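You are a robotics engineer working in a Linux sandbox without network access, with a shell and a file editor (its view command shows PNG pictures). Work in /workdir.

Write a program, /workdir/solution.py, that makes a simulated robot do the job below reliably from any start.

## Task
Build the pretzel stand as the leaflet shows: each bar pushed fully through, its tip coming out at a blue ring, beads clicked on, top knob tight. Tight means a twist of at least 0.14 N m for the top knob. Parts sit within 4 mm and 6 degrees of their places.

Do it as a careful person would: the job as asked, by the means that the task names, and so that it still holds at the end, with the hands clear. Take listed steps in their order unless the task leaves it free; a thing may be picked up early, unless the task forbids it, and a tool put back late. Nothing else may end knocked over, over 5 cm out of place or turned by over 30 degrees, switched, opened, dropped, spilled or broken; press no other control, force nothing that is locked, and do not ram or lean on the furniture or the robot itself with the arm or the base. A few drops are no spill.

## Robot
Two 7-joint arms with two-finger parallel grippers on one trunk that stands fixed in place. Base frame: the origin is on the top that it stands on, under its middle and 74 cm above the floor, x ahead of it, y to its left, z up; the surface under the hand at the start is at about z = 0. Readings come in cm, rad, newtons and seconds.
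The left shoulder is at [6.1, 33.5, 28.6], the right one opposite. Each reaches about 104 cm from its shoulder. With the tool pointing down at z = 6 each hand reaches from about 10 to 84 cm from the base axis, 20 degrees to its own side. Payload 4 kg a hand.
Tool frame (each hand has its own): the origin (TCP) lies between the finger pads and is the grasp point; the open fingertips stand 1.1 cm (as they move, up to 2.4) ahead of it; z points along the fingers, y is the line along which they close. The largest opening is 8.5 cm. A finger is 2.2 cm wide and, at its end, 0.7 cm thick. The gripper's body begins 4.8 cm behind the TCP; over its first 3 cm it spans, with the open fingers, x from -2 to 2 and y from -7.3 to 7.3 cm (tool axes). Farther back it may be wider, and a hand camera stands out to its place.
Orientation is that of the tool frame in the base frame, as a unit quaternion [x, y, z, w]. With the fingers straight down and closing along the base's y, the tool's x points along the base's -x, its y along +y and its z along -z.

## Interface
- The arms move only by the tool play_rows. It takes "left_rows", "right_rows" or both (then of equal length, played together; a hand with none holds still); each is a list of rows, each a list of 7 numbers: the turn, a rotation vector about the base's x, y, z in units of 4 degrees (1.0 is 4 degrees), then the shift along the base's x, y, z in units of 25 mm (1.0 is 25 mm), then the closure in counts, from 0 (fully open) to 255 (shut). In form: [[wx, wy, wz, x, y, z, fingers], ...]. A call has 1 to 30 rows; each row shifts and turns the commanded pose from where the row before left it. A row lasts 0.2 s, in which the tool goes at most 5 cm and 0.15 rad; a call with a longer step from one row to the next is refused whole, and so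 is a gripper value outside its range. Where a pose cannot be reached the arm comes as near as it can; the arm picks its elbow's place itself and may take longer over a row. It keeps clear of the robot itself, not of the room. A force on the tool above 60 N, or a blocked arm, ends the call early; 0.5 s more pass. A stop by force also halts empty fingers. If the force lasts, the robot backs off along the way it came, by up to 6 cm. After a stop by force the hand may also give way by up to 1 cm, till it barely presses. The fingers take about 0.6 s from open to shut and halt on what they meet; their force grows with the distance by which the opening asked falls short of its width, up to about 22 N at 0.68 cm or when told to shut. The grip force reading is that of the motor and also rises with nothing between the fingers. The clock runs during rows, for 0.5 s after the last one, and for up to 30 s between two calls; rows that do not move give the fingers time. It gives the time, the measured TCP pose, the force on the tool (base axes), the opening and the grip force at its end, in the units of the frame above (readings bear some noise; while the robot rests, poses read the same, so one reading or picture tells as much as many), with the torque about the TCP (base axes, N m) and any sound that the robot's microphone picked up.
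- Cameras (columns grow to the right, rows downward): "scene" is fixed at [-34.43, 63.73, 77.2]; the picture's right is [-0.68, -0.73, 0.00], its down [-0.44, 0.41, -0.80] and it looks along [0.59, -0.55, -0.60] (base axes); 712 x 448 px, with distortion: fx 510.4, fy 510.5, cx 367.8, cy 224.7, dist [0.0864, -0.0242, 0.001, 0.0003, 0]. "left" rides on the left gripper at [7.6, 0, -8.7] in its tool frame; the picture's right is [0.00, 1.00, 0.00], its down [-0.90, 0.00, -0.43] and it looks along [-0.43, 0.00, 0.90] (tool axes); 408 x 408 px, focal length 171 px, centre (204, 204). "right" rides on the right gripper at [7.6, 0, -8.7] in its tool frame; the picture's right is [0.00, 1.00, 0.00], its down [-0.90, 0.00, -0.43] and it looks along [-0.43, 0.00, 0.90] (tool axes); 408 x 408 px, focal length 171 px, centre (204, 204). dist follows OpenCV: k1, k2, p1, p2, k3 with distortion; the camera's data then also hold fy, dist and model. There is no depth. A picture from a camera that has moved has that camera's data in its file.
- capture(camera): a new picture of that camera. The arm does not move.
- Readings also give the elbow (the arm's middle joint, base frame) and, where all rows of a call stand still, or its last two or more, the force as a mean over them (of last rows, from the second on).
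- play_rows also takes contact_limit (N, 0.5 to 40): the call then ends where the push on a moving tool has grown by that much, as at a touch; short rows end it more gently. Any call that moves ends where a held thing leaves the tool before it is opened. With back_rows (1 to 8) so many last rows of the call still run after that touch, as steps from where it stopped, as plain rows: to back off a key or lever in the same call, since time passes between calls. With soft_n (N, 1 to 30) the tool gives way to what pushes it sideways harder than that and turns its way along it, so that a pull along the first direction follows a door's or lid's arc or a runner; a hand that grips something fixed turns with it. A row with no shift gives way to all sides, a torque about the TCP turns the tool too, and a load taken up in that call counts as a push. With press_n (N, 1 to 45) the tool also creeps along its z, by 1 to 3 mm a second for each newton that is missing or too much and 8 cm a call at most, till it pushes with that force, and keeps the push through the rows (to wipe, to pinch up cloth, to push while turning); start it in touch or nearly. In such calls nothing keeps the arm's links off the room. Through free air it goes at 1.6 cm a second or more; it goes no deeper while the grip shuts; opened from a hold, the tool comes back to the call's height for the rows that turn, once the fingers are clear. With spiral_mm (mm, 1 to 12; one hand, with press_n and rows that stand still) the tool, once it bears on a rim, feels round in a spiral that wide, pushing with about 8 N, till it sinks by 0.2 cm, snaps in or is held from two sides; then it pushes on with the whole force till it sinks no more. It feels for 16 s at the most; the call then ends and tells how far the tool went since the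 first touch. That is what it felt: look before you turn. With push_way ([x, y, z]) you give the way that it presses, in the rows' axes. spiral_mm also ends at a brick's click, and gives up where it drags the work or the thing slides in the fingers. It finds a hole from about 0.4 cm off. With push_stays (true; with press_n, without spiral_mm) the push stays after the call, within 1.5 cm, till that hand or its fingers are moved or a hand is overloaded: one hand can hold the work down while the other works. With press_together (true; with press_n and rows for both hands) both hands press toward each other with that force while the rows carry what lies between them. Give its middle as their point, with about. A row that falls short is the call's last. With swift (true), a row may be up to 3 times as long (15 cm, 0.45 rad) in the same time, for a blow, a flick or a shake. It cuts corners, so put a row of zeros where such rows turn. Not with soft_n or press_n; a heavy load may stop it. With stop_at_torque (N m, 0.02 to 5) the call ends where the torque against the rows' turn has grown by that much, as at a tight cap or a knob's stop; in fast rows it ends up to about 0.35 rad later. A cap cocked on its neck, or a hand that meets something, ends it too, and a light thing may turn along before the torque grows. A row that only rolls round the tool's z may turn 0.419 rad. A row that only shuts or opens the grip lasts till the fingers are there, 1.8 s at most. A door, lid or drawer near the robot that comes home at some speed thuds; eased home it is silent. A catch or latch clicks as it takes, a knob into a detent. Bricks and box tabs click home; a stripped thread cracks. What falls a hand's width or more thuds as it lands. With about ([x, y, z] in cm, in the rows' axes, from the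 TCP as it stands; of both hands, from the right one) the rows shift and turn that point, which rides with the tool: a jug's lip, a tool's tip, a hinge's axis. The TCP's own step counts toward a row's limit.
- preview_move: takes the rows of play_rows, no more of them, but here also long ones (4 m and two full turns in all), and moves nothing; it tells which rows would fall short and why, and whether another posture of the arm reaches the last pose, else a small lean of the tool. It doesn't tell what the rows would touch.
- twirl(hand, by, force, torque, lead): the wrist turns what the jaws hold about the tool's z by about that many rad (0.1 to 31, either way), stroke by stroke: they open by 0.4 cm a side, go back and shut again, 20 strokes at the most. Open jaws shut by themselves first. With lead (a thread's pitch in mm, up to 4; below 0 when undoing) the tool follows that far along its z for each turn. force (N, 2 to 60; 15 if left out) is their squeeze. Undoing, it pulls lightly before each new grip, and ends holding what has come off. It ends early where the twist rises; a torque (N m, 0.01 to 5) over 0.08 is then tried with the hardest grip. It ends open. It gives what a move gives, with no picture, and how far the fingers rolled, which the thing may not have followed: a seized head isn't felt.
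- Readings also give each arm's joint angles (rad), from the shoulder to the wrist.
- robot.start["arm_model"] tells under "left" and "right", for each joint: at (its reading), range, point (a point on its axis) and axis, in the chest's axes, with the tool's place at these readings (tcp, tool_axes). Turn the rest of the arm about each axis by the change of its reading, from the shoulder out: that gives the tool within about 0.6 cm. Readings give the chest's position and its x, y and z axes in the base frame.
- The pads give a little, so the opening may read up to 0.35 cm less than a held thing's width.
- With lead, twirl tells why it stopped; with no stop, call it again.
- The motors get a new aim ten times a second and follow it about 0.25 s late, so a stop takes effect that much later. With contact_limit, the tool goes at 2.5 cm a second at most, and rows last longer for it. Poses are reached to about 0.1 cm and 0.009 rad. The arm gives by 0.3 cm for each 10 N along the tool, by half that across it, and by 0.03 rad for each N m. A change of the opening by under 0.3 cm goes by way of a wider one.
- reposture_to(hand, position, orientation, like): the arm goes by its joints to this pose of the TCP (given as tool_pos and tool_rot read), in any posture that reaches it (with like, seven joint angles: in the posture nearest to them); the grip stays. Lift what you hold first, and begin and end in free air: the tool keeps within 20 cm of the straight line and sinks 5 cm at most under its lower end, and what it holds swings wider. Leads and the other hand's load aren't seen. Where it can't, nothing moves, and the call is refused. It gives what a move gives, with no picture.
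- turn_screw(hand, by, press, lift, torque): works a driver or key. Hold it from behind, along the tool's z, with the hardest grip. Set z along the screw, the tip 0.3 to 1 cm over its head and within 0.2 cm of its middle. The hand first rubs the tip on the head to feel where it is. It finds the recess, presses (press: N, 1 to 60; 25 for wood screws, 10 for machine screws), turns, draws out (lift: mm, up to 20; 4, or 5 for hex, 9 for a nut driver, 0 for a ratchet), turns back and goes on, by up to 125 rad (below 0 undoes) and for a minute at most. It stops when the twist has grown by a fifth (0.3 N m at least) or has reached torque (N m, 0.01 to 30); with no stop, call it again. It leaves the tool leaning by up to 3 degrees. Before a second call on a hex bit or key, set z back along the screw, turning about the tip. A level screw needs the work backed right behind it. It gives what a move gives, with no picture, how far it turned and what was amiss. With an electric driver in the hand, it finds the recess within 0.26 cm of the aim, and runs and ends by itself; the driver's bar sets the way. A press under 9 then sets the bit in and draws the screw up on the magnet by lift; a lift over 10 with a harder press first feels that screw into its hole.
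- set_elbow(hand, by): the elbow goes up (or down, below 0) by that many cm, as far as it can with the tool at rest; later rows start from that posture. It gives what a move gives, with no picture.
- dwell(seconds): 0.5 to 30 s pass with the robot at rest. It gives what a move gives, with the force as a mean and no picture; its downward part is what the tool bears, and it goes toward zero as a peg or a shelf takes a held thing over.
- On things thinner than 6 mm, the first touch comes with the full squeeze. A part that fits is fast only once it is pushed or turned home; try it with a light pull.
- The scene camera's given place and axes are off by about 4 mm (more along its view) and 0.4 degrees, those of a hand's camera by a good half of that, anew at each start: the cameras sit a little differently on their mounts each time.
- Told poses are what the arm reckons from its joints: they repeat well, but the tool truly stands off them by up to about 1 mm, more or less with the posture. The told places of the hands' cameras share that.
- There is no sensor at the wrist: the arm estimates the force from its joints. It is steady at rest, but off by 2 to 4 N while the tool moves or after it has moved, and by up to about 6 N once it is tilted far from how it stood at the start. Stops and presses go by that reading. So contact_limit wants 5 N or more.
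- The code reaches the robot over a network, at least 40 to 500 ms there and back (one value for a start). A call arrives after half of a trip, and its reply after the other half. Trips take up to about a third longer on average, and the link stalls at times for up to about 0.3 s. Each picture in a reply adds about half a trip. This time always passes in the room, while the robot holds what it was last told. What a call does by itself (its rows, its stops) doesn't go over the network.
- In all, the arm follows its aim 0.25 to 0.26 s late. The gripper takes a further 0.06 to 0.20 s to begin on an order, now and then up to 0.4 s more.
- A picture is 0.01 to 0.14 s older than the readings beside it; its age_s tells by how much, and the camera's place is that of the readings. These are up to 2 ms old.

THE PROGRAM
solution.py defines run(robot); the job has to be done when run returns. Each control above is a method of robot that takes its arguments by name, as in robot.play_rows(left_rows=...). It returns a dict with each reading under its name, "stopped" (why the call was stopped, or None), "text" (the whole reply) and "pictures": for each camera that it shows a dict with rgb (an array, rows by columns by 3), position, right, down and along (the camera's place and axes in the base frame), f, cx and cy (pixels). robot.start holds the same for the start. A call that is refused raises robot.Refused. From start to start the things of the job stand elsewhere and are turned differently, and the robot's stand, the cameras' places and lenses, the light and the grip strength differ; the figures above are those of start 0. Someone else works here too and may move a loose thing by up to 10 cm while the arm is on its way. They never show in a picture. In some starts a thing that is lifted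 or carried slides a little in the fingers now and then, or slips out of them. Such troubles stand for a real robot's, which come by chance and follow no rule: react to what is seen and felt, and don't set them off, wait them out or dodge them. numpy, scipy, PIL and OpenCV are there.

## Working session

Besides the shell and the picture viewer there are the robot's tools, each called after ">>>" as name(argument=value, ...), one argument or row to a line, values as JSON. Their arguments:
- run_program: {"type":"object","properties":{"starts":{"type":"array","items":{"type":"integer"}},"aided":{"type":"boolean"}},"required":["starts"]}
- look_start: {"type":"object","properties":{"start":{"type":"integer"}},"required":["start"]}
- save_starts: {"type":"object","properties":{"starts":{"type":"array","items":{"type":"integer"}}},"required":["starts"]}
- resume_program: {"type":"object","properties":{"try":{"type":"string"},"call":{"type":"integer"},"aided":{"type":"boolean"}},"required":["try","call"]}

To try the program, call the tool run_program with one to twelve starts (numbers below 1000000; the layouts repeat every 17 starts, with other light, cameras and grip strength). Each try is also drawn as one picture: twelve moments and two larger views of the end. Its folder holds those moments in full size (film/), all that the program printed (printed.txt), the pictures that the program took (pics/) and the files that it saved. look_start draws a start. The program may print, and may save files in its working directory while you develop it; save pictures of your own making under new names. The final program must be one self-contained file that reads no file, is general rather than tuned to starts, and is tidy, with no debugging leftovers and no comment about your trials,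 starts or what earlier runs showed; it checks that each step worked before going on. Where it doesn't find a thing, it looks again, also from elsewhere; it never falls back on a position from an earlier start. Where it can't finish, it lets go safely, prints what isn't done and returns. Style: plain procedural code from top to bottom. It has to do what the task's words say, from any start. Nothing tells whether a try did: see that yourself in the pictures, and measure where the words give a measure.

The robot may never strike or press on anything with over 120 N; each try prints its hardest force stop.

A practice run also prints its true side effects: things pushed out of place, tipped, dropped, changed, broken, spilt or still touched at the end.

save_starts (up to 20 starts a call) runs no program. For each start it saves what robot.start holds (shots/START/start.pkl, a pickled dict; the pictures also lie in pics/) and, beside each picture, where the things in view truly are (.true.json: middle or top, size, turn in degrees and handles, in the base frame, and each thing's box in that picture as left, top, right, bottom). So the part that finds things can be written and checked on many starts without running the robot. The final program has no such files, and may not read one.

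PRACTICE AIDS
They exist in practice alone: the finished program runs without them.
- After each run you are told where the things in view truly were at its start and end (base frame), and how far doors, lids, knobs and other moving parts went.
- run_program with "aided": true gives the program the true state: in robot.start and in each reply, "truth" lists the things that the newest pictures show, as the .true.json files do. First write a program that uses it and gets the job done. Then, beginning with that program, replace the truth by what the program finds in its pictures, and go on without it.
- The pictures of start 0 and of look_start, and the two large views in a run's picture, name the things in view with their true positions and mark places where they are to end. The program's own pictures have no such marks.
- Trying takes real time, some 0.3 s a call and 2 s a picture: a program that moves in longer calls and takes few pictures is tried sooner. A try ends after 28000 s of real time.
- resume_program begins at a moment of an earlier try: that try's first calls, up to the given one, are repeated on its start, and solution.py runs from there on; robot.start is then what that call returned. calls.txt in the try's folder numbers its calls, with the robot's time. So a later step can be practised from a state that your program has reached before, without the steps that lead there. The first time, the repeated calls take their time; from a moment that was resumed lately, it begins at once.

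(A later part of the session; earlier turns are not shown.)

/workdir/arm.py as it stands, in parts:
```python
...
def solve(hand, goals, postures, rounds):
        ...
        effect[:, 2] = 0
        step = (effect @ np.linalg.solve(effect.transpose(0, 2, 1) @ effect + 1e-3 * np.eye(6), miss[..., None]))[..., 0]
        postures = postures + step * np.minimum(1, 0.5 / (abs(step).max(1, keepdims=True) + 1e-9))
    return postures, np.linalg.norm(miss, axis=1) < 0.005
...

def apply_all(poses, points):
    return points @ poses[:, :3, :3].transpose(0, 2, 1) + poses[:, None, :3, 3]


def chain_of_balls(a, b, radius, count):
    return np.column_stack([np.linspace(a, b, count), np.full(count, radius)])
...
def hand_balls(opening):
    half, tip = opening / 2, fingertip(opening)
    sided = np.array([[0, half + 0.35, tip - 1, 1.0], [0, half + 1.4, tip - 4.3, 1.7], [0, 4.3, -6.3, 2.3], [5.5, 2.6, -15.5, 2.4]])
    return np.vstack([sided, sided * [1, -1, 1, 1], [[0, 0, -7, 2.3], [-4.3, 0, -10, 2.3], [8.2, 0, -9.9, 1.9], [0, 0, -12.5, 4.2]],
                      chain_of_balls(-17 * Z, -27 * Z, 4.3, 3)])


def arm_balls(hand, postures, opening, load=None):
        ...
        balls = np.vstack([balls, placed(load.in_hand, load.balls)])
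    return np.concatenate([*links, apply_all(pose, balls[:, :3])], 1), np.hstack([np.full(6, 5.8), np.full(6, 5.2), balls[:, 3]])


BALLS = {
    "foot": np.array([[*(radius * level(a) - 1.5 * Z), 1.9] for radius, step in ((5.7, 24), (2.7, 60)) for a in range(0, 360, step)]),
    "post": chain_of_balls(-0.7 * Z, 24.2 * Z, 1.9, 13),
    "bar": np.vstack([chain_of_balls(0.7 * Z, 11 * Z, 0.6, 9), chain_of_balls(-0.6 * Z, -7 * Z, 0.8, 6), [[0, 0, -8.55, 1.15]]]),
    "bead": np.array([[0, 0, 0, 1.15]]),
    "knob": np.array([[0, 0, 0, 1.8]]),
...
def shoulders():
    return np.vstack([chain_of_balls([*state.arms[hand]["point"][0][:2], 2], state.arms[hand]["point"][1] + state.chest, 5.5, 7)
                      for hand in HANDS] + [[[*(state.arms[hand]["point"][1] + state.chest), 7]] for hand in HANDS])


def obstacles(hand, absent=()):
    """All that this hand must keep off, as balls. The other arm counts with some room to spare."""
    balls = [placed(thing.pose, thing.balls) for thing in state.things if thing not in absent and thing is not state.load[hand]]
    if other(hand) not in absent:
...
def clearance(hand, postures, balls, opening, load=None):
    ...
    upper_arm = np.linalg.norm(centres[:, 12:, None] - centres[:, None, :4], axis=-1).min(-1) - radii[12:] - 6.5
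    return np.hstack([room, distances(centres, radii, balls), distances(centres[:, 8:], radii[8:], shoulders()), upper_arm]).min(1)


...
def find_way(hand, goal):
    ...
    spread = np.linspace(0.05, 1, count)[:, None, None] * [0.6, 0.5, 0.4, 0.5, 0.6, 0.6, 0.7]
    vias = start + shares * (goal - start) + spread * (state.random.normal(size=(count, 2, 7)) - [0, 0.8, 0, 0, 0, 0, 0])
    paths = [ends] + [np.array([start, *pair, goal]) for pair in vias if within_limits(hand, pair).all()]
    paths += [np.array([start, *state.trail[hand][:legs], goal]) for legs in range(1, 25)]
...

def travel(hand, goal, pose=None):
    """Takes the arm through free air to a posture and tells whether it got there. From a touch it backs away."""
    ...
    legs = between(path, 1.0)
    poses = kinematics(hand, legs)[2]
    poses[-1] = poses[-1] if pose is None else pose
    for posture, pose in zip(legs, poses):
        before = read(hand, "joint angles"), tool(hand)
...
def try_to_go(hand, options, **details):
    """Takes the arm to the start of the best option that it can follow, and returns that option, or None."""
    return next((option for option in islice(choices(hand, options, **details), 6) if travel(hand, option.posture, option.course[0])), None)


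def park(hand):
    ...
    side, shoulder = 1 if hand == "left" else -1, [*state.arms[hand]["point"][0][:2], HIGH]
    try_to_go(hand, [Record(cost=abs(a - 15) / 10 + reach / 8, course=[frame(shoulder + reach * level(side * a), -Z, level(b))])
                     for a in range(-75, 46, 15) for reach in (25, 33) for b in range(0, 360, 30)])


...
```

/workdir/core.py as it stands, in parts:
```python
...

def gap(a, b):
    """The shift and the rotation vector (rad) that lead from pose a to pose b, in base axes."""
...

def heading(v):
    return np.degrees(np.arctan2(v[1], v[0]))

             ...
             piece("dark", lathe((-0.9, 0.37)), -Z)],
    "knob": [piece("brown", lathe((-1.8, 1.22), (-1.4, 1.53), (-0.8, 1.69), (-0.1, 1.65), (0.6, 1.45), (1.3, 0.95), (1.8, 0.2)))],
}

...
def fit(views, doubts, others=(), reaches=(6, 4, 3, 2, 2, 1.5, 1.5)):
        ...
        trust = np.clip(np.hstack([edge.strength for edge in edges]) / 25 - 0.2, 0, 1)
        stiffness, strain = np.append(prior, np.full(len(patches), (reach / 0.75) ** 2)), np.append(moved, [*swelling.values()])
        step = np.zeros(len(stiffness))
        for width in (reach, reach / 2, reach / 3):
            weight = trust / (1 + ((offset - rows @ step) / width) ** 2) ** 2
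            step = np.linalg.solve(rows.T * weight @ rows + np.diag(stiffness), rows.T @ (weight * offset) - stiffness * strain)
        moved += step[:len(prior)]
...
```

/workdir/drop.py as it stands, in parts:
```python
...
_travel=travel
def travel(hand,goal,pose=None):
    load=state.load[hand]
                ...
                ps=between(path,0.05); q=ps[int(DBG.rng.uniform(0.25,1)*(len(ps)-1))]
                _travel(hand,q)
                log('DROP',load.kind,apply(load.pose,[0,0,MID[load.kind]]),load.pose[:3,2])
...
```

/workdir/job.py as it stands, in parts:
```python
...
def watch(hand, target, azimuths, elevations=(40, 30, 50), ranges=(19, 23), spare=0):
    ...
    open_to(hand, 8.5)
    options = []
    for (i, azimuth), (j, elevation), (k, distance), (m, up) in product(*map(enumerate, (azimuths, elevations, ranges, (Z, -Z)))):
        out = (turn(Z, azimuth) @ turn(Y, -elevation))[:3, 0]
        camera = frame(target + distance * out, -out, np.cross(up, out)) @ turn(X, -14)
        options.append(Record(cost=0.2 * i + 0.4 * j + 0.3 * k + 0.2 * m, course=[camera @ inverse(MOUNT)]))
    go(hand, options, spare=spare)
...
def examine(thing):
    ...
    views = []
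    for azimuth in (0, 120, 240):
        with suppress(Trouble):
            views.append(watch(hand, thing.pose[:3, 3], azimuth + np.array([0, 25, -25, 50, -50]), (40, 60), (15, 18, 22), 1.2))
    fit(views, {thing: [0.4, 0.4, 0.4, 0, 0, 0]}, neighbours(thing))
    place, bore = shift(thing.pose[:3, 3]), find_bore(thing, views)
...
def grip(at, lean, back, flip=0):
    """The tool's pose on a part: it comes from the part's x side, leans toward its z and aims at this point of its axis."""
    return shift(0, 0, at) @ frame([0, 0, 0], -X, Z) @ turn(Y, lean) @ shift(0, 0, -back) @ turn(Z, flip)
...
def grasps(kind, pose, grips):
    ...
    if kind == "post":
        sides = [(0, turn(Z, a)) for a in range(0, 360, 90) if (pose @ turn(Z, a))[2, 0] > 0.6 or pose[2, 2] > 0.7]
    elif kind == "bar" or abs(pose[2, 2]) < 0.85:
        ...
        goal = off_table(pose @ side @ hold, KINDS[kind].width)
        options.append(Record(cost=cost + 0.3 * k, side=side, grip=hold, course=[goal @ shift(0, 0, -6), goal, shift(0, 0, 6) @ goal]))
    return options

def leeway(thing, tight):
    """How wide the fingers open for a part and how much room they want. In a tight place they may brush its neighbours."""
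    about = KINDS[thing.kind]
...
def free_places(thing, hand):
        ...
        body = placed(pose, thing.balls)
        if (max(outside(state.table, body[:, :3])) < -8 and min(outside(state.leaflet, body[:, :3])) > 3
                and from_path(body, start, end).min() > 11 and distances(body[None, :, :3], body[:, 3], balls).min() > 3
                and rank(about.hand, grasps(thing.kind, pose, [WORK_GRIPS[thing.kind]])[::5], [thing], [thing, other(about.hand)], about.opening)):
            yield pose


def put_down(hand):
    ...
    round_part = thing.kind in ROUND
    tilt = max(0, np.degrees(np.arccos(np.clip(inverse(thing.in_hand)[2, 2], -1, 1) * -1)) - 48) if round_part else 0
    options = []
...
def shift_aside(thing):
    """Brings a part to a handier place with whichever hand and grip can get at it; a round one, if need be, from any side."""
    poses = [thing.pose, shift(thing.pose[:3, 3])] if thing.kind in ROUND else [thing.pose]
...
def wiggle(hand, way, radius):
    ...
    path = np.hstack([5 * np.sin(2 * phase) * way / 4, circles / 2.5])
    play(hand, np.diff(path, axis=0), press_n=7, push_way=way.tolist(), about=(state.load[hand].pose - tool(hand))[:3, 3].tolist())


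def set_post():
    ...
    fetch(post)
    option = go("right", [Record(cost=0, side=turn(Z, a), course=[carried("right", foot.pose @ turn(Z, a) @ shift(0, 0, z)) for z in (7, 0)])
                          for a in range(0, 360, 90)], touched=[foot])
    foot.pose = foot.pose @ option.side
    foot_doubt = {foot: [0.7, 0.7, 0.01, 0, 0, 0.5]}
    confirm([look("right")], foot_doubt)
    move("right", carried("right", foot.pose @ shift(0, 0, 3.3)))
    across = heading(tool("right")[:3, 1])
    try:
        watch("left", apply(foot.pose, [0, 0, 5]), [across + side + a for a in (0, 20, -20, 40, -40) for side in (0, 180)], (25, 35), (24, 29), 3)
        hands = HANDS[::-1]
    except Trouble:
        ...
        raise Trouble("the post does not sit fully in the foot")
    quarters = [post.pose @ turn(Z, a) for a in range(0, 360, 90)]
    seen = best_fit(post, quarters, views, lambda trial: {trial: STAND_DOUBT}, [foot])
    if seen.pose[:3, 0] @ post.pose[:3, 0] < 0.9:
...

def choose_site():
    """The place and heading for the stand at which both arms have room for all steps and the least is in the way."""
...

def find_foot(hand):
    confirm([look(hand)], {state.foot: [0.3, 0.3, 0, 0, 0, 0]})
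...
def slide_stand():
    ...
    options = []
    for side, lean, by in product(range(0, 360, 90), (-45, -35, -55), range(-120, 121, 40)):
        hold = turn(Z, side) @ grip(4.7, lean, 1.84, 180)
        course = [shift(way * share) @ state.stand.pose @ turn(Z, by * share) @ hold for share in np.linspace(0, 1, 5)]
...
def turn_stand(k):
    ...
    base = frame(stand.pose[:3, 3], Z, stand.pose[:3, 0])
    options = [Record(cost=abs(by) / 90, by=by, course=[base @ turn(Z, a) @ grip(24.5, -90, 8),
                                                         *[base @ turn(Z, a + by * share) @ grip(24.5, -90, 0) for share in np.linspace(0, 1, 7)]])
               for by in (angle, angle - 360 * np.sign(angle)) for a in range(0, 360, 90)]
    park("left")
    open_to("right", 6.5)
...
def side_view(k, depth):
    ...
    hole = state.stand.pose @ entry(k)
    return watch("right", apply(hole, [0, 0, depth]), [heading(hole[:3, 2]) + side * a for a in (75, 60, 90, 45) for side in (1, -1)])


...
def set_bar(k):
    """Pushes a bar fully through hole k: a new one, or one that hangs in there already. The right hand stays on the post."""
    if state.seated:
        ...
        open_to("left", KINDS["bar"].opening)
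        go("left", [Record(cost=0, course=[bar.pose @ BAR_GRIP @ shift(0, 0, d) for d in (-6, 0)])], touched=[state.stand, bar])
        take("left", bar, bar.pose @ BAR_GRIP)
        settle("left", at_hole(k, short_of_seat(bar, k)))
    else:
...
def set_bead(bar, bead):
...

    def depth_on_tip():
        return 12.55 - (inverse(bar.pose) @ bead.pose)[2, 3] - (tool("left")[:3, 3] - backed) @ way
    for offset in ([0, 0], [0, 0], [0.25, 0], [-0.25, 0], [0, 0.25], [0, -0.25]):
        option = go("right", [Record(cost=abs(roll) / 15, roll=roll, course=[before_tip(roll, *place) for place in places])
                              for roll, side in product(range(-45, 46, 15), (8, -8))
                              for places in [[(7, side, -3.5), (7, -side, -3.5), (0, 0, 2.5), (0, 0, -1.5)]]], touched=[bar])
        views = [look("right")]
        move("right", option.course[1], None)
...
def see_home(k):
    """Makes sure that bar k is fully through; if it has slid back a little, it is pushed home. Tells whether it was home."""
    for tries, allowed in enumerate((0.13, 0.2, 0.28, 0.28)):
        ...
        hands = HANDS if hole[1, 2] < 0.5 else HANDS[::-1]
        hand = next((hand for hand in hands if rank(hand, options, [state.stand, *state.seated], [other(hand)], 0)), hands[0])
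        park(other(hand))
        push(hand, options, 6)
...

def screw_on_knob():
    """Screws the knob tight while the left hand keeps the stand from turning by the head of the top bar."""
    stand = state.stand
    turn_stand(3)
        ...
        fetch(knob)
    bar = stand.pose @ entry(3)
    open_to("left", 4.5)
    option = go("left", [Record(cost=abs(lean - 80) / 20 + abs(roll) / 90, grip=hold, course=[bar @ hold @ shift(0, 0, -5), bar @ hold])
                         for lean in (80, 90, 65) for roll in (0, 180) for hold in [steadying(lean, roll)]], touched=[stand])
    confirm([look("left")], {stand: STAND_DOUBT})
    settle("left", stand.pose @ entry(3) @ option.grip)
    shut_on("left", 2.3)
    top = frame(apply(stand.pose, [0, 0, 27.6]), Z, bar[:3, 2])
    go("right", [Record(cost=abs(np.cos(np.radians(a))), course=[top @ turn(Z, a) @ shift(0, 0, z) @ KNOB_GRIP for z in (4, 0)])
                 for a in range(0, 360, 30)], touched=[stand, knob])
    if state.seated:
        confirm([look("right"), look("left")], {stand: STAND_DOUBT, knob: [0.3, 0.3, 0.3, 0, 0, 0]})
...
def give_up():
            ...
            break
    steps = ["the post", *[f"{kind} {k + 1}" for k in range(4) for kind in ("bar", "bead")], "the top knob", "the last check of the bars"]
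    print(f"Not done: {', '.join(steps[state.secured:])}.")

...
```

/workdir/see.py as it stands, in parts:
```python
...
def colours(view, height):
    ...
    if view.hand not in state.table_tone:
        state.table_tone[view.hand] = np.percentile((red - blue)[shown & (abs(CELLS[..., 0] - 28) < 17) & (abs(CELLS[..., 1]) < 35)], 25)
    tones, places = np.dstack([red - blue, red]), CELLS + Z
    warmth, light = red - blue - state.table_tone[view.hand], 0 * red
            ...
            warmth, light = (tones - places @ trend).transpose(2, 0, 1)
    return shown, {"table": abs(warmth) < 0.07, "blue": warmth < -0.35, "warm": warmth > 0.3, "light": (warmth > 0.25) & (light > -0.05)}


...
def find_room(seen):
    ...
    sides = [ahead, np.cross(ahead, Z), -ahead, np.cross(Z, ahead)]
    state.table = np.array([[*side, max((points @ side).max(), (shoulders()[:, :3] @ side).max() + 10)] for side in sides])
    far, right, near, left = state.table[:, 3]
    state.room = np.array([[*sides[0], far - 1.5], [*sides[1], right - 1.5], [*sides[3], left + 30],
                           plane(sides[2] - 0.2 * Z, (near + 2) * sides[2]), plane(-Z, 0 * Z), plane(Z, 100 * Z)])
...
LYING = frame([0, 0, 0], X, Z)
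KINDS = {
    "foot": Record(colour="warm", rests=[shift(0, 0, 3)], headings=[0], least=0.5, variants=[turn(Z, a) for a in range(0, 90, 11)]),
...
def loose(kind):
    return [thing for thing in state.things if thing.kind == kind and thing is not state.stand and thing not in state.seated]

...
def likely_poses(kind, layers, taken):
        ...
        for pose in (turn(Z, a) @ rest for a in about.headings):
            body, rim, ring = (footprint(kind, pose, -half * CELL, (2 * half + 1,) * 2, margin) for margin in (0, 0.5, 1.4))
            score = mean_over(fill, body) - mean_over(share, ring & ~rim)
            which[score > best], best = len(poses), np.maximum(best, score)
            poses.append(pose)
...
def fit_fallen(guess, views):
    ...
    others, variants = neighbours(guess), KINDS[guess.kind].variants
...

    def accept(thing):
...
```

```bash
cd /workdir && export OMP_NUM_THREADS=1 OPENBLAS_NUM_THREADS=1; rm -f tmp/found*.pkl; mkdir -p old/c8b && cp core.py arm.py see.py job.py old/c8b/; (PUSH=1 nohup python3 tmp/dry.py 0 1 2 3 4 5 6 7 8 9 10 11 12 13 14 15 16 > tmp/dry_before.txt 2>&1 &); sleep 5; 
cat > tmp/tidy.py <<'E'
def sub(f,a,b):
    f='/workdir/'+f; s=open(f).read(); assert s.count(a)==1,(f,a,s.count(a)); open(f,'w').write(s.replace(a,b))
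# ---- core
sub('core.py','''(-0.1, 1.65), (0.6, 1.45), (1.3, 0.95), (1.8, 0.2)))],''','''(-0.1, 1.65),
                                  (0.6, 1.45), (1.3, 0.95), (1.8, 0.2)))],''')
sub('core.py','''        stiffness, strain = np.append(prior, np.full(len(patches), (reach / 0.75) ** 2)), np.append(moved, [*swelling.values()])
''','''        stiffness = np.append(prior, np.full(len(patches), (reach / 0.75) ** 2))
        strain = stiffness * np.append(moved, [*swelling.values()])
''')
sub('core.py','''rows.T @ (weight * offset) - stiffness * strain)''','''rows.T @ (weight * offset) - strain)''')
sub('core.py','''def gap(a, b):''','''def apply_all(poses, points):
    return points @ poses[:, :3, :3].transpose(0, 2, 1) + poses[:, None, :3, 3]


def gap(a, b):''')
sub('core.py','''def heading(v):
''','''def heading(v):
''')
# ---- arm
sub('arm.py','''def apply_all(poses, points):
    return points @ poses[:, :3, :3].transpose(0, 2, 1) + poses[:, None, :3, 3]


''','')
sub('arm.py','''        step = (effect @ np.linalg.solve(effect.transpose(0, 2, 1) @ effect + 1e-3 * np.eye(6), miss[..., None]))[..., 0]
''','''        damped = effect.transpose(0, 2, 1) @ effect + 1e-3 * np.eye(6)
        step = (effect @ np.linalg.solve(damped, miss[..., None]))[..., 0]
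''')
sub('arm.py','''    sided = np.array([[0, half + 0.35, tip - 1, 1.0], [0, half + 1.4, tip - 4.3, 1.7], [0, 4.3, -6.3, 2.3], [5.5, 2.6, -15.5, 2.4]])
    return np.vstack([sided, sided * [1, -1, 1, 1], [[0, 0, -7, 2.3], [-4.3, 0, -10, 2.3], [8.2, 0, -9.9, 1.9], [0, 0, -12.5, 4.2]],
                      chain_of_balls(-17 * Z, -27 * Z, 4.3, 3)])
''','''    sided = np.array([[0, half + 0.35, tip - 1, 1.0], [0, half + 1.4, tip - 4.3, 1.7],
                      [0, 4.3, -6.3, 2.3], [5.5, 2.6, -15.5, 2.4]])
    middle = [[0, 0, -7, 2.3], [-4.3, 0, -10, 2.3], [8.2, 0, -9.9, 1.9], [0, 0, -12.5, 4.2]]
    return np.vstack([sided, sided * [1, -1, 1, 1], middle, chain_of_balls(-17 * Z, -27 * Z, 4.3, 3)])
''')
sub('arm.py','''    return np.concatenate([*links, apply_all(pose, balls[:, :3])], 1), np.hstack([np.full(6, 5.8), np.full(6, 5.2), balls[:, 3]])
''','''    radii = np.hstack([np.full(6, 5.8), np.full(6, 5.2), balls[:, 3]])
    return np.concatenate([*links, apply_all(pose, balls[:, :3])], 1), radii
''')
sub('arm.py','''1.9] for radius, step in ((5.7, 24), (2.7, 60)) for a in range(0, 360, step)]),''','''1.9]
                      for radius, step in ((5.7, 24), (2.7, 60)) for a in range(0, 360, step)]),''')
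sub('arm.py','''-7 * Z, 0.8, 6), [[0, 0, -8.55, 1.15]]]),''','''-7 * Z, 0.8, 6),
                      [[0, 0, -8.55, 1.15]]]),''')
sub('arm.py','''    return np.vstack([chain_of_balls([*state.arms[hand]["point"][0][:2], 2], state.arms[hand]["point"][1] + state.chest, 5.5, 7)
                      for hand in HANDS] + [[[*(state.arms[hand]["point"][1] + state.chest), 7]] for hand in HANDS])
''','''    """Both arms' columns and shoulder joints, as balls."""
    balls = []
    for hand in HANDS:
        column, joint = state.arms[hand]["point"][:2]
        balls += [chain_of_balls([*column[:2], 2], joint + state.chest, 5.5, 7), [[*(joint + state.chest), 7]]]
    return np.vstack(balls)
''')
sub('arm.py','''for thing in state.things if thing not in absent and thing is not state.load[hand]]''','''for thing in state.things if thing not in [*absent, state.load[hand]]]''')
sub('arm.py','''    return np.hstack([room, distances(centres, radii, balls), distances(centres[:, 8:], radii[8:], shoulders()), upper_arm]).min(1)
''','''    columns = distances(centres[:, 8:], radii[8:], shoulders())
    return np.hstack([room, distances(centres, radii, balls), columns, upper_arm]).min(1)
''')
sub('arm.py','''    vias = start + shares * (goal - start) + spread * (state.random.normal(size=(count, 2, 7)) - [0, 0.8, 0, 0, 0, 0, 0])
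''','''    lift = [0, -0.8, 0, 0, 0, 0, 0]
    vias = start + shares * (goal - start) + spread * (state.random.normal(size=(count, 2, 7)) + lift)
''')
sub('arm.py','''    return next((option for option in islice(choices(hand, options, **details), 6) if travel(hand, option.posture, option.course[0])), None)
''','''    for option in islice(choices(hand, options, **details), 6):
        if travel(hand, option.posture, option.course[0]):
            return option
    return None
''')
sub('arm.py','''    try_to_go(hand, [Record(cost=abs(a - 15) / 10 + reach / 8, course=[frame(shoulder + reach * level(side * a), -Z, level(b))])
''','''    try_to_go(hand, [Record(cost=abs(a - 15) / 10 + reach / 8,
                            course=[frame(shoulder + reach * level(side * a), -Z, level(b))])
''')
sub('arm.py','''def travel(hand, goal, pose=None):''','''def travel(hand, goal, goal_pose):''')
sub('arm.py','''    poses = kinematics(hand, legs)[2]
    poses[-1] = poses[-1] if pose is None else pose
''','''    poses = kinematics(hand, legs)[2]
    poses[-1] = goal_pose
''')
# ---- see
sub('see.py','''        state.table_tone[view.hand] = np.percentile((red - blue)[shown & (abs(CELLS[..., 0] - 28) < 17) & (abs(CELLS[..., 1]) < 35)], 25)
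''','''        between_arms = (abs(CELLS[..., 0] - 28) < 17) & (abs(CELLS[..., 1]) < 35)
        state.table_tone[view.hand] = np.percentile((red - blue)[shown & between_arms], 25)
''')
sub('see.py','''"warm": warmth > 0.3, "light":''','''"warm": warmth > 0.3,
                   "light":''')
sub('see.py','''    state.table = np.array([[*side, max((points @ side).max(), (shoulders()[:, :3] @ side).max() + 10)] for side in sides])
    far, right, near, left = state.table[:, 3]
''','''    far, right, near, left = (max((points @ side).max(), (shoulders()[:, :3] @ side).max() + 10) for side in sides)
    state.table = np.column_stack([sides, [far, right, near, left]])
''')
s=open('/workdir/see.py').read(); a=s.index('KINDS = {'); b=s.index('ROUND = ')
s=s[:a]+'''POST_ENDS = (np.eye(4), shift(0, 0, 22.8) @ turn(X, 180))
# For each kind: its colour, its resting poses and their headings, the turns that look alike from above, the least match
# that counts as found, its width in the fingers, the opening to take it with and the hand that fits it.
KINDS = {
    "foot": Record(colour="warm", rests=[shift(0, 0, 3)], headings=[0],
                   variants=[turn(Z, a) for a in range(0, 90, 11)], least=0.5),
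    "post": Record(colour="warm", rests=[shift(-11.4, 0, z) @ LYING for z in (1.5, 3, 4.5)], headings=range(0, 180, 3),
                   variants=[end @ turn(Z, a) for end in POST_ENDS for a in range(0, 360, 90)], least=0.55,
                   width=3.0, opening=5.5, hand="right"),
    "bar": Record(colour="light", rests=[shift(-1, 0, z) @ LYING for z in (1.6, 3.5)], headings=range(0, 360, 4),
                  variants=[np.eye(4), shift(0, 0, 1.9) @ turn(X, 180)], least=0.6,
                  width=1.5, opening=3.0, hand="left"),
    "knob": Record(colour="warm", rests=[shift(0, 0, 1.8)], headings=[0],
                   variants=[np.eye(4)], least=0.45, width=3.4, opening=5.2, hand="right"),
    "bead": Record(colour="blue", rests=[shift(0, 0, 1.05), shift(0, 0, 4.1)], headings=[0],
                   variants=[np.eye(4)], least=0.3, width=2.25, opening=4.0, hand="right"),
}
'''+s[b:]
open('/workdir/see.py','w').write(s)
sub('see.py','''if thing.kind == kind and thing is not state.stand and thing not in state.seated]''','''if thing.kind == kind and thing not in [state.stand, *state.seated]]''')
sub('see.py','''            body, rim, ring = (footprint(kind, pose, -half * CELL, (2 * half + 1,) * 2, margin) for margin in (0, 0.5, 1.4))
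''','''            body, rim, ring = (footprint(kind, pose, -half * CELL, (2 * half + 1,) * 2, margin)
                               for margin in (0, 0.5, 1.4))
''')
sub('see.py','''may slope and be partly hidden: first its line, then its ends, then its marks."""''','''may slope and be partly hidden: its line, then its ends, then its marks."""''')
sub('see.py','''        fit(views, {**resting(new_thing("foot", pose)), **{mount: [0.3] * 6 for mount in state.mount.values() if not mount.known}})
''','''        mounts = {mount: [0.3] * 6 for mount in state.mount.values() if not mount.known}
        fit(views, {**resting(new_thing("foot", pose)), **mounts})
''')
sub('see.py','''    found = [len(find_parts(kind, due.count(kind), views, layers, taken)) == due.count(kind) for kind in ("bar", "knob", "bead")]
    for thing in state.things:
        thing.upright = not state.troubles or any(old.upright and np.linalg.norm(old.pose[:3, 3] - thing.pose[:3, 3]) < 0.6 for old in before)
    cells = CELLS[::4, ::4][((layers(1.05)["warm"] > 0.6) & ~taken & ~footprint("foot", state.foot.pose, margin=0.8))[::4, ::4]]
    state.clutter = np.column_stack([cells + 0.4 * Z, np.full(len(cells), 0.7)])
    return all(found)
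''','''    found = [find_parts(kind, due.count(kind), views, layers, taken) for kind in ("bar", "knob", "bead")]
    for thing in state.things:
        unmoved = [old for old in before if np.linalg.norm(old.pose[:3, 3] - thing.pose[:3, 3]) < 0.6]
        thing.upright = not state.troubles or any(old.upright for old in unmoved)
    clutter = (layers(1.05)["warm"] > 0.6) & ~taken & ~footprint("foot", state.foot.pose, margin=0.8)
    cells = CELLS[::4, ::4][clutter[::4, ::4]]
    state.clutter = np.column_stack([cells + 0.4 * Z, np.full(len(cells), 0.7)])
    return all(found)
''')
sub('see.py','''    """Adds to the known things up to count parts of this kind, lying on cells that are not yet taken."""''','''    """Adds count parts of this kind to the known things, from cells not yet taken. Tells whether all were found."""''')
sub('see.py','''        accept(thing)
    return loose(kind)
''','''        accept(thing)
    return len(loose(kind)) == count
''')
# ---- job
sub('job.py','''    options = []
    for (i, azimuth), (j, elevation), (k, distance), (m, up) in product(*map(enumerate, (azimuths, elevations, ranges, (Z, -Z)))):
''','''    options, lists = [], map(enumerate, (azimuths, elevations, ranges, (Z, -Z)))
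    for (i, azimuth), (j, elevation), (k, distance), (m, up) in product(*lists):
''')
sub('job.py','''    for azimuth in (0, 120, 240):
        with suppress(Trouble):
            views.append(watch(hand, thing.pose[:3, 3], azimuth + np.array([0, 25, -25, 50, -50]), (40, 60), (15, 18, 22), 1.2))
''','''    for azimuths in np.add.outer([0, 120, 240], [0, 25, -25, 50, -50]):
        with suppress(Trouble):
            views.append(watch(hand, thing.pose[:3, 3], azimuths, (40, 60), (15, 18, 22), spare=1.2))
''')
sub('job.py','''    """The tool's pose on a part: it comes from the part's x side, leans toward its z and aims at this point of its axis."""''','''    """The tool's pose on a part: it comes from the x side, leans toward z and aims at this point of the part's axis."""'''.replace("of the part's axis","of the z axis"))
sub('job.py','''        options.append(Record(cost=cost + 0.3 * k, side=side, grip=hold, course=[goal @ shift(0, 0, -6), goal, shift(0, 0, 6) @ goal]))
''','''        course = [goal @ shift(0, 0, -6), goal, shift(0, 0, 6) @ goal]
        options.append(Record(cost=cost + 0.3 * k, side=side, grip=hold, course=course))
''')
sub('job.py','''    """How wide the fingers open for a part and how much room they want. In a tight place they may brush its neighbours."""''','''    """How wide the fingers open for a part and how much room they want. In a tight place they may brush others."""''')
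sub('job.py','''        if (max(outside(state.table, body[:, :3])) < -8 and min(outside(state.leaflet, body[:, :3])) > 3
                and from_path(body, start, end).min() > 11 and distances(body[None, :, :3], body[:, 3], balls).min() > 3
                and rank(about.hand, grasps(thing.kind, pose, [WORK_GRIPS[thing.kind]])[::5], [thing], [thing, other(about.hand)], about.opening)):
            yield pose
''','''        if max(outside(state.table, body[:, :3])) > -8 or min(outside(state.leaflet, body[:, :3])) < 3:
            continue
        if from_path(body, start, end).min() < 11 or distances(body[None, :, :3], body[:, 3], balls).min() < 3:
            continue
        options = grasps(thing.kind, pose, [WORK_GRIPS[thing.kind]])[::5]
        if rank(about.hand, options, [thing], [thing, other(about.hand)], about.opening):
            yield pose
''')
sub('job.py','''    """Brings a part to a handier place with whichever hand and grip can get at it; a round one, if need be, from any side."""''','''    """Brings a part to a handier place with any hand and grip that gets at it; a round one from any side."""''')
sub('job.py','''    play(hand, np.diff(path, axis=0), press_n=7, push_way=way.tolist(), about=(state.load[hand].pose - tool(hand))[:3, 3].tolist())
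''','''    pivot = gap(tool(hand), state.load[hand].pose)[0]
    play(hand, np.diff(path, axis=0), press_n=7, push_way=way.tolist(), about=pivot.tolist())
''')
sub('job.py','''    option = go("right", [Record(cost=0, side=turn(Z, a), course=[carried("right", foot.pose @ turn(Z, a) @ shift(0, 0, z)) for z in (7, 0)])
                          for a in range(0, 360, 90)], touched=[foot])
    foot.pose = foot.pose @ option.side
''','''    options = [Record(cost=0, side=side, course=[carried("right", foot.pose @ side @ shift(0, 0, z)) for z in (7, 0)])
               for side in QUARTERS]
    option = go("right", options, touched=[foot])
    foot.pose = foot.pose @ option.side
''')
sub('job.py','''    across = heading(tool("right")[:3, 1])
    try:
        watch("left", apply(foot.pose, [0, 0, 5]), [across + side + a for a in (0, 20, -20, 40, -40) for side in (0, 180)], (25, 35), (24, 29), 3)
''','''    across = [heading(tool("right")[:3, 1]) + side + a for a in (0, 20, -20, 40, -40) for side in (0, 180)]
    try:
        watch("left", apply(foot.pose, [0, 0, 5]), across, (25, 35), (24, 29), spare=3)
''')
sub('job.py','''    quarters = [post.pose @ turn(Z, a) for a in range(0, 360, 90)]
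    seen = best_fit(post, quarters, views,''','''    seen = best_fit(post, [post.pose @ side for side in QUARTERS], views,''')
sub('see.py','''POST_ENDS = ''','''QUARTERS = [turn(Z, a) for a in range(0, 360, 90)]
POST_ENDS = ''')
sub('see.py','''variants=[end @ turn(Z, a) for end in POST_ENDS for a in range(0, 360, 90)]''','''variants=[end @ side for end in POST_ENDS for side in QUARTERS]''')
sub('job.py','''        sides = [(0, turn(Z, a)) for a in range(0, 360, 90) if (pose @ turn(Z, a))[2, 0] > 0.6 or pose[2, 2] > 0.7]''','''        sides = [(0, side) for side in QUARTERS if (pose @ side)[2, 0] > 0.6 or pose[2, 2] > 0.7]''')
s=open('/workdir/job.py').read(); a=s.index('def choose_site'); b=s.index('def find_foot')
s=s[:a]+'''def possible_sites():
    """Places and headings to which the stand can be slid, the handiest first. Small parts may lie in the way."""
    start = state.foot.pose[:3, 3]
    small = loose("bead") + loose("knob")
    fixed = np.vstack([obstacles("left", [*small, state.foot, state.stand, "right"]), shoulders()])
    sites = []
    for spot in [start, *CELLS[::7, ::7].reshape(-1, 3) + 3 * Z]:
        if (spot[0] > 15 and outside(state.table, spot) < -16 and outside(state.leaflet, spot * [1, 1, 0]) > 12
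                and (from_path(fixed, start, spot) > np.minimum(8.5, from_path(fixed, start, start) - 0.1)).all()):
            in_way = [thing for thing in small if from_path(placed(thing.pose, thing.balls), start, spot)[0] < 8.3]
            crowding = sum(np.linalg.norm(thing.pose[:2, 3] - spot[:2]) < 12 for thing in small)
            cost = (np.linalg.norm(spot[:2] - [37, 3]) / 6 + np.linalg.norm(spot - start) / 30
                    + 1.5 * len(in_way) + 0.4 * crowding)
            sites += [Record(pose=frame(spot, Z, level(90 + a)), in_way=in_way, cost=cost + abs(a) / 12)
                      for a in (0, 12, -12, 24, -24, 36, -36)]
    return sorted(sites, key=lambda site: site.cost)


def choose_site():
    """The handiest site at which both arms have room for the steps at the lowest and the highest hole."""
    from_above = [[inverse(entry(3)) @ turn(Z, a) @ shift(0, 0, z) @ KNOB_GRIP for z in (33, 24)] for a in (0, 180)]
    jobs = [("right", 3, from_above), ("left", 3, [[steadying(80, 0) @ shift(0, 0, d) for d in (-5, 0)]])]
    for k in (0, 3):
        jobs += [("left", k, [[shift(0, 0, d) @ BAR_GRIP for d in (-15, 0)]]),
                 ("left", k, [[BACKING]]),
                 ("right", k, [[PUSHING]]),
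                 ("right", k, [[inverse(entry(k)) @ holding(k) @ shift(0, 0, d) for d in (-6, 0)]]),
                 ("right", k, [[shift(0, 0, 15) @ BEAD_GRIP]])]
    sites = possible_sites()[:900]
    for spare, first in product((2.0, 0.5), range(0, len(sites), 30)):
        fitting = sites[first:first + 30]
        for hand, k, courses in jobs:
            options = [Record(cost=0, site=site, course=standing(site, k) @ entry(k) @ np.array(course))
                       for site, course in product(fitting, courses)]
            good = rank(hand, options, absent=[*state.things, other(hand)], opening=4, spare=spare) if options else []
            fitting = [site for site in fitting if any(option.site is site for option in good)]
        if fitting:
            return fitting[0]
    raise Trouble("there is no room to build the stand")


'''+s[b:]
open('/workdir/job.py','w').write(s)
sub('job.py','''    for side, lean, by in product(range(0, 360, 90), (-45, -35, -55), range(-120, 121, 40)):
        hold = turn(Z, side) @ grip(''','''    for side, lean, by in product(QUARTERS, (-45, -35, -55), range(-120, 121, 40)):
        hold = side @ grip(''')
sub('job.py','''    options = [Record(cost=abs(by) / 90, by=by, course=[base @ turn(Z, a) @ grip(24.5, -90, 8),
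                                                         *[base @ turn(Z, a + by * share) @ grip(24.5, -90, 0) for share in np.linspace(0, 1, 7)]])
               for by in (angle, angle - 360 * np.sign(angle)) for a in range(0, 360, 90)]
''','''    options = []
    for by, side in product((angle, angle - 360 * np.sign(angle)), QUARTERS):
        course = [base @ turn(Z, by * share) @ side @ grip(24.5, -90, 0) for share in np.linspace(0, 1, 7)]
        options.append(Record(cost=abs(by) / 90, by=by, course=[course[0] @ shift(0, 0, -8), *course]))
''')
sub('job.py','''    return watch("right", apply(hole, [0, 0, depth]), [heading(hole[:3, 2]) + side * a for a in (75, 60, 90, 45) for side in (1, -1)])
''','''    azimuths = [heading(hole[:3, 2]) + side * a for a in (75, 60, 90, 45) for side in (1, -1)]
    return watch("right", apply(hole, [0, 0, depth]), azimuths)
''')
sub('job.py','''    """Pushes a bar fully through hole k: a new one, or one that hangs in there already. The right hand stays on the post."""''','''    """Pushes a new bar, or one that hangs there already, fully through hole k. The right hand stays on the post."""''')
sub('job.py','''        go("left", [Record(cost=0, course=[bar.pose @ BAR_GRIP @ shift(0, 0, d) for d in (-6, 0)])], touched=[state.stand, bar])
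        take("left", bar, bar.pose @ BAR_GRIP)
''','''        goal = bar.pose @ BAR_GRIP
        go("left", [Record(cost=0, course=[goal @ shift(0, 0, -6), goal])], touched=[state.stand, bar])
        take("left", bar, goal)
''')
sub('job.py','''        option = go("right", [Record(cost=abs(roll) / 15, roll=roll, course=[before_tip(roll, *place) for place in places])
                              for roll, side in product(range(-45, 46, 15), (8, -8))
                              for places in [[(7, side, -3.5), (7, -side, -3.5), (0, 0, 2.5), (0, 0, -1.5)]]], touched=[bar])
''','''        option = go("right", [approach(roll, side) for roll in range(-45, 46, 15) for side in (8, -8)], touched=[bar])
''')
sub('job.py','''    def depth_on_tip():''','''    def approach(roll, side):
        places = [(7, side, -3.5), (7, -side, -3.5), (0, 0, 2.5), (0, 0, -1.5)]
        return Record(cost=abs(roll) / 15, roll=roll, course=[before_tip(roll, *place) for place in places])

    def depth_on_tip():''')
sub('job.py','''    """Makes sure that bar k is fully through; if it has slid back a little, it is pushed home. Tells whether it was home."""''','''    """Makes sure that bar k is fully through, pushing it home if it has slid back. Tells whether it was home."""''')
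sub('job.py','''        hand = next((hand for hand in hands if rank(hand, options, [state.stand, *state.seated], [other(hand)], 0)), hands[0])
''','''        able = (hand for hand in hands if rank(hand, options, [state.stand, *state.seated], [other(hand)], opening=0))
        hand = next(able, hands[0])
''')
sub('job.py','''    bar = stand.pose @ entry(3)
    open_to("left", 4.5)
    option = go("left", [Record(cost=abs(lean - 80) / 20 + abs(roll) / 90, grip=hold, course=[bar @ hold @ shift(0, 0, -5), bar @ hold])
                         for lean in (80, 90, 65) for roll in (0, 180) for hold in [steadying(lean, roll)]], touched=[stand])
    confirm([look("left")], {stand: STAND_DOUBT})
    settle("left", stand.pose @ entry(3) @ option.grip)
    shut_on("left", 2.3)
    top = frame(apply(stand.pose, [0, 0, 27.6]), Z, bar[:3, 2])
    go("right", [Record(cost=abs(np.cos(np.radians(a))), course=[top @ turn(Z, a) @ shift(0, 0, z) @ KNOB_GRIP for z in (4, 0)])
                 for a in range(0, 360, 30)], touched=[stand, knob])
''','''    hold_top_bar()
    top = frame(apply(stand.pose, [0, 0, 27.6]), Z, (stand.pose @ entry(3))[:3, 2])
    options = [Record(cost=abs(level(a)[0]), course=[top @ turn(Z, a) @ shift(0, 0, z) @ KNOB_GRIP for z in (4, 0)])
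               for a in range(0, 360, 30)]
    go("right", options, touched=[stand, knob])
''')
sub('job.py','''def screw_on_knob():
    """Screws the knob tight while the left hand keeps the stand from turning by the head of the top bar."""
''','''def hold_top_bar():
    """The left hand takes the top bar by its head, which keeps the stand from turning."""
    stand, options = state.stand, []
    for lean, roll in product((80, 90, 65), (0, 180)):
        hold = entry(3) @ steadying(lean, roll)
        course = [stand.pose @ hold @ shift(0, 0, d) for d in (-5, 0)]
        options.append(Record(cost=abs(lean - 80) / 20 + abs(roll) / 90, grip=hold, course=course))
    open_to("left", 4.5)
    option = go("left", options, touched=[stand])
    confirm([look("left")], {stand: STAND_DOUBT})
    settle("left", stand.pose @ option.grip)
    shut_on("left", 2.3)


def screw_on_knob():
    """Screws the knob, or goes on screwing it, till its twist is well over the 0.14 N m that count as tight."""
''')
sub('job.py','''    steps = ["the post", *[f"{kind} {k + 1}" for k in range(4) for kind in ("bar", "bead")], "the top knob", "the last check of the bars"]
''','''    levels = [f"{kind} {k + 1}" for k in range(4) for kind in ("bar", "bead")]
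    steps = ["the post", *levels, "the top knob", "the last check of the bars"]
''')
sub('job.py','''    tilt = max(0, np.degrees(np.arccos(np.clip(inverse(thing.in_hand)[2, 2], -1, 1) * -1)) - 48) if round_part else 0''','''    tilt = max(0, np.degrees(np.arccos(np.clip(-thing.in_hand[2, 2], -1, 1))) - 48) if round_part else 0''')
E
python3 tmp/tidy.py; for f in core.py arm.py see.py job.py; do awk -v f=$f 'length>120 {print f":"NR": "$0}' $f; done; sed -i 's/def travel(hand,goal,pose=None):/def travel(hand,goal,pose):/; s/_travel(hand,q)$/_travel(hand,q,kinematics(hand,q[None])[2][0])/' drop.py; ./mk.sh core.py arm.py see.py job.py
```

```text
built
```

```bash
cd /workdir && sleep 560; cat tmp/dry_before.txt | cut -c1-200
```

```text
0 True 21 foot[17.6,-1.7,3.0]m1.00 post[42.9,-4.4,1.5]m0.82 bar[36.1,27.0,1.9]m0.96 bar[30.9,26.8,1.9]m0.93 bar[25.7,26.6,2.0]m0.95 bar[20.7,26.3,1.9]m0.93 knob[35.7,-31.7,1.8]m0.92 bead[14.7,-34.6,1.
Traceback (most recent call last):
  File "/workdir/tmp/dry.py", line 56, in <module>
    build(); res='OK'
    ~~~~~^^
  File "<string>", line 707, in build
  File "/workdir/tmp/dry.py", line 39, in w
    return f(*a)
  File "<string>", line 294, in set_post
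  File "<string>", line 179, in best_fit
  File "<string>", line 252, in fit
AttributeError: 'NoneType' object has no attribute 'base'
```

```bash
cd /workdir && export OMP_NUM_THREADS=1 OPENBLAS_NUM_THREADS=1; python3 - <<'E'
s=open('tmp/off.py').read()
s=s.replace("exec(open('/workdir/core.py').read()); exec(open('/workdir/arm.py').read()); exec(open('/workdir/see.py').read()); exec(open('/workdir/job.py').read())","import os\nSRC=os.environ.get('SRC','/workdir')\nfor _f in ('core','arm','see','job'): exec(compile(open(f'{SRC}/{_f}.py').read(),_f,'exec'))")
open('tmp/off.py','w').write(s)
s=open('tmp/dry.py').read()
s=s.replace("    g.update(call=call,","    _bf=g['best_fit']\n    def best_fit(thing,poses,views,*a): return thing if views[0] is None else _bf(thing,poses,views,*a)\n    g.update(best_fit=best_fit,call=call,")
open('tmp/dry.py','w').write(s)
E
(PUSH=1 nohup python3 tmp/dry.py 0 1 2 3 4 5 6 7 8 9 10 11 12 13 14 15 16 > tmp/dry_after.txt 2>&1 &); sleep 100; cut -c1-200 tmp/dry_after.txt
```

```text
0 OK site (array([37.2,  1.9]), 90) calls 805 t 1530 cpu 53
```

```bash
cd /workdir && sleep 570; cut -c1-120 tmp/dry_after.txt | grep -v "^[0-9]* True"
```

```text
0 OK site (array([37.2,  1.9]), 90) calls 805 t 1530 cpu 53
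   !! row short left [ 0.51  0.78 -0.39  0.41  0.3   1.97  2.47] ['<module>', 'glide', '<genexpr>']
  - shift_aside ['knob'] 844 95
1 OK site (array([35.1,  1.9]), 90) calls 884 t 1690 cpu 48
2 OK site (array([37.2,  4. ]), 90) calls 849 t 1631 cpu 49
3 OK site (array([35.1,  1.9]), 90) calls 866 t 1669 cpu 45
   !! row short left [ 0.62  0.83 -0.07  0.34  0.05  1.98  2.5 ] ['<module>', 'glide', '<genexpr>']
  - shift_aside ['bar'] 488 291
4 OK site (array([33. ,  1.9]), 90) calls 839 t 1570 cpu 44
5 OK site (array([35.1,  1.9]), 90) calls 868 t 1673 cpu 45
  - shift_aside ['knob'] 862 431
6 OK site (array([37.2,  6.1]), 90) calls 864 t 1659 cpu 48
7 OK site (array([35.1, -2.3]), 90) calls 873 t 1687 cpu 47
  - shift_aside ['bar'] 474 562
  - shift_aside ['bar'] 676 569
8 OK site (array([33. ,  1.9]), 90) calls 856 t 1587 cpu 52
  - shift_aside ['bar'] 464 636
  - shift_aside ['bar'] 666 641
  - shift_aside ['knob'] 854 646
9 OK site (array([35.1,  1.9]), 90) calls 901 t 1704 cpu 51
```

```bash
cd /workdir && sleep 480; cut -c1-120 tmp/dry_after.txt | grep -v "^[0-9]* True" | tail -n +9; grep -c "^[0-9]* True" tmp/dry_after.txt
```

```text
4 OK site (array([33. ,  1.9]), 90) calls 839 t 1570 cpu 44
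5 OK site (array([35.1,  1.9]), 90) calls 868 t 1673 cpu 45
  - shift_aside ['knob'] 862 431
6 OK site (array([37.2,  6.1]), 90) calls 864 t 1659 cpu 48
7 OK site (array([35.1, -2.3]), 90) calls 873 t 1687 cpu 47
  - shift_aside ['bar'] 474 562
  - shift_aside ['bar'] 676 569
8 OK site (array([33. ,  1.9]), 90) calls 856 t 1587 cpu 52
  - shift_aside ['bar'] 464 636
  - shift_aside ['bar'] 666 641
  - shift_aside ['knob'] 854 646
9 OK site (array([35.1,  1.9]), 90) calls 901 t 1704 cpu 51
  - shift_aside ['post'] 4 697
10 OK site (array([30.9, 20.8]), 90) calls 890 t 1726 cpu 168
  - shift_aside ['post'] 5 886
  - shift_aside ['knob'] 881 906
11 OK site (array([37.2,  4. ]), 90) calls 899 t 1713 cpu 47
12 OK site (array([37.2,  4. ]), 90) calls 844 t 1622 cpu 54
   !! row short left [ 0.57  0.84 -0.26  0.28  0.21  2.03  2.49] ['<module>', 'glide', '<genexpr>']
  - shift_aside ['bar'] 270 1040
  - shift_aside ['bar'] 469 1046
  - shift_aside ['bar'] 677 1052
13 OK site (array([33. ,  1.9]), 90) calls 861 t 1591 cpu 51
14 OK site (array([37.2,  4. ]), 90) calls 842 t 1638 cpu 54
14
```

```bash
cd /workdir && sleep 150; cut -c1-120 tmp/dry_after.txt | grep -v "^[0-9]* True" | tail -n 4; ./mk.sh core.py arm.py see.py job.py; grep -c "DBG\|pickle\|open(" solution.py; cp solution.py old/final_a.py; wc -l solution.py
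```

```text
13 OK site (array([33. ,  1.9]), 90) calls 861 t 1591 cpu 51
14 OK site (array([37.2,  4. ]), 90) calls 842 t 1638 cpu 54
15 OK site (array([37.2,  1.9]), 90) calls 821 t 1571 cpu 49
16 OK site (array([35.1,  1.9]), 90) calls 860 t 1660 cpu 52
built
0
1782 solution.py
```

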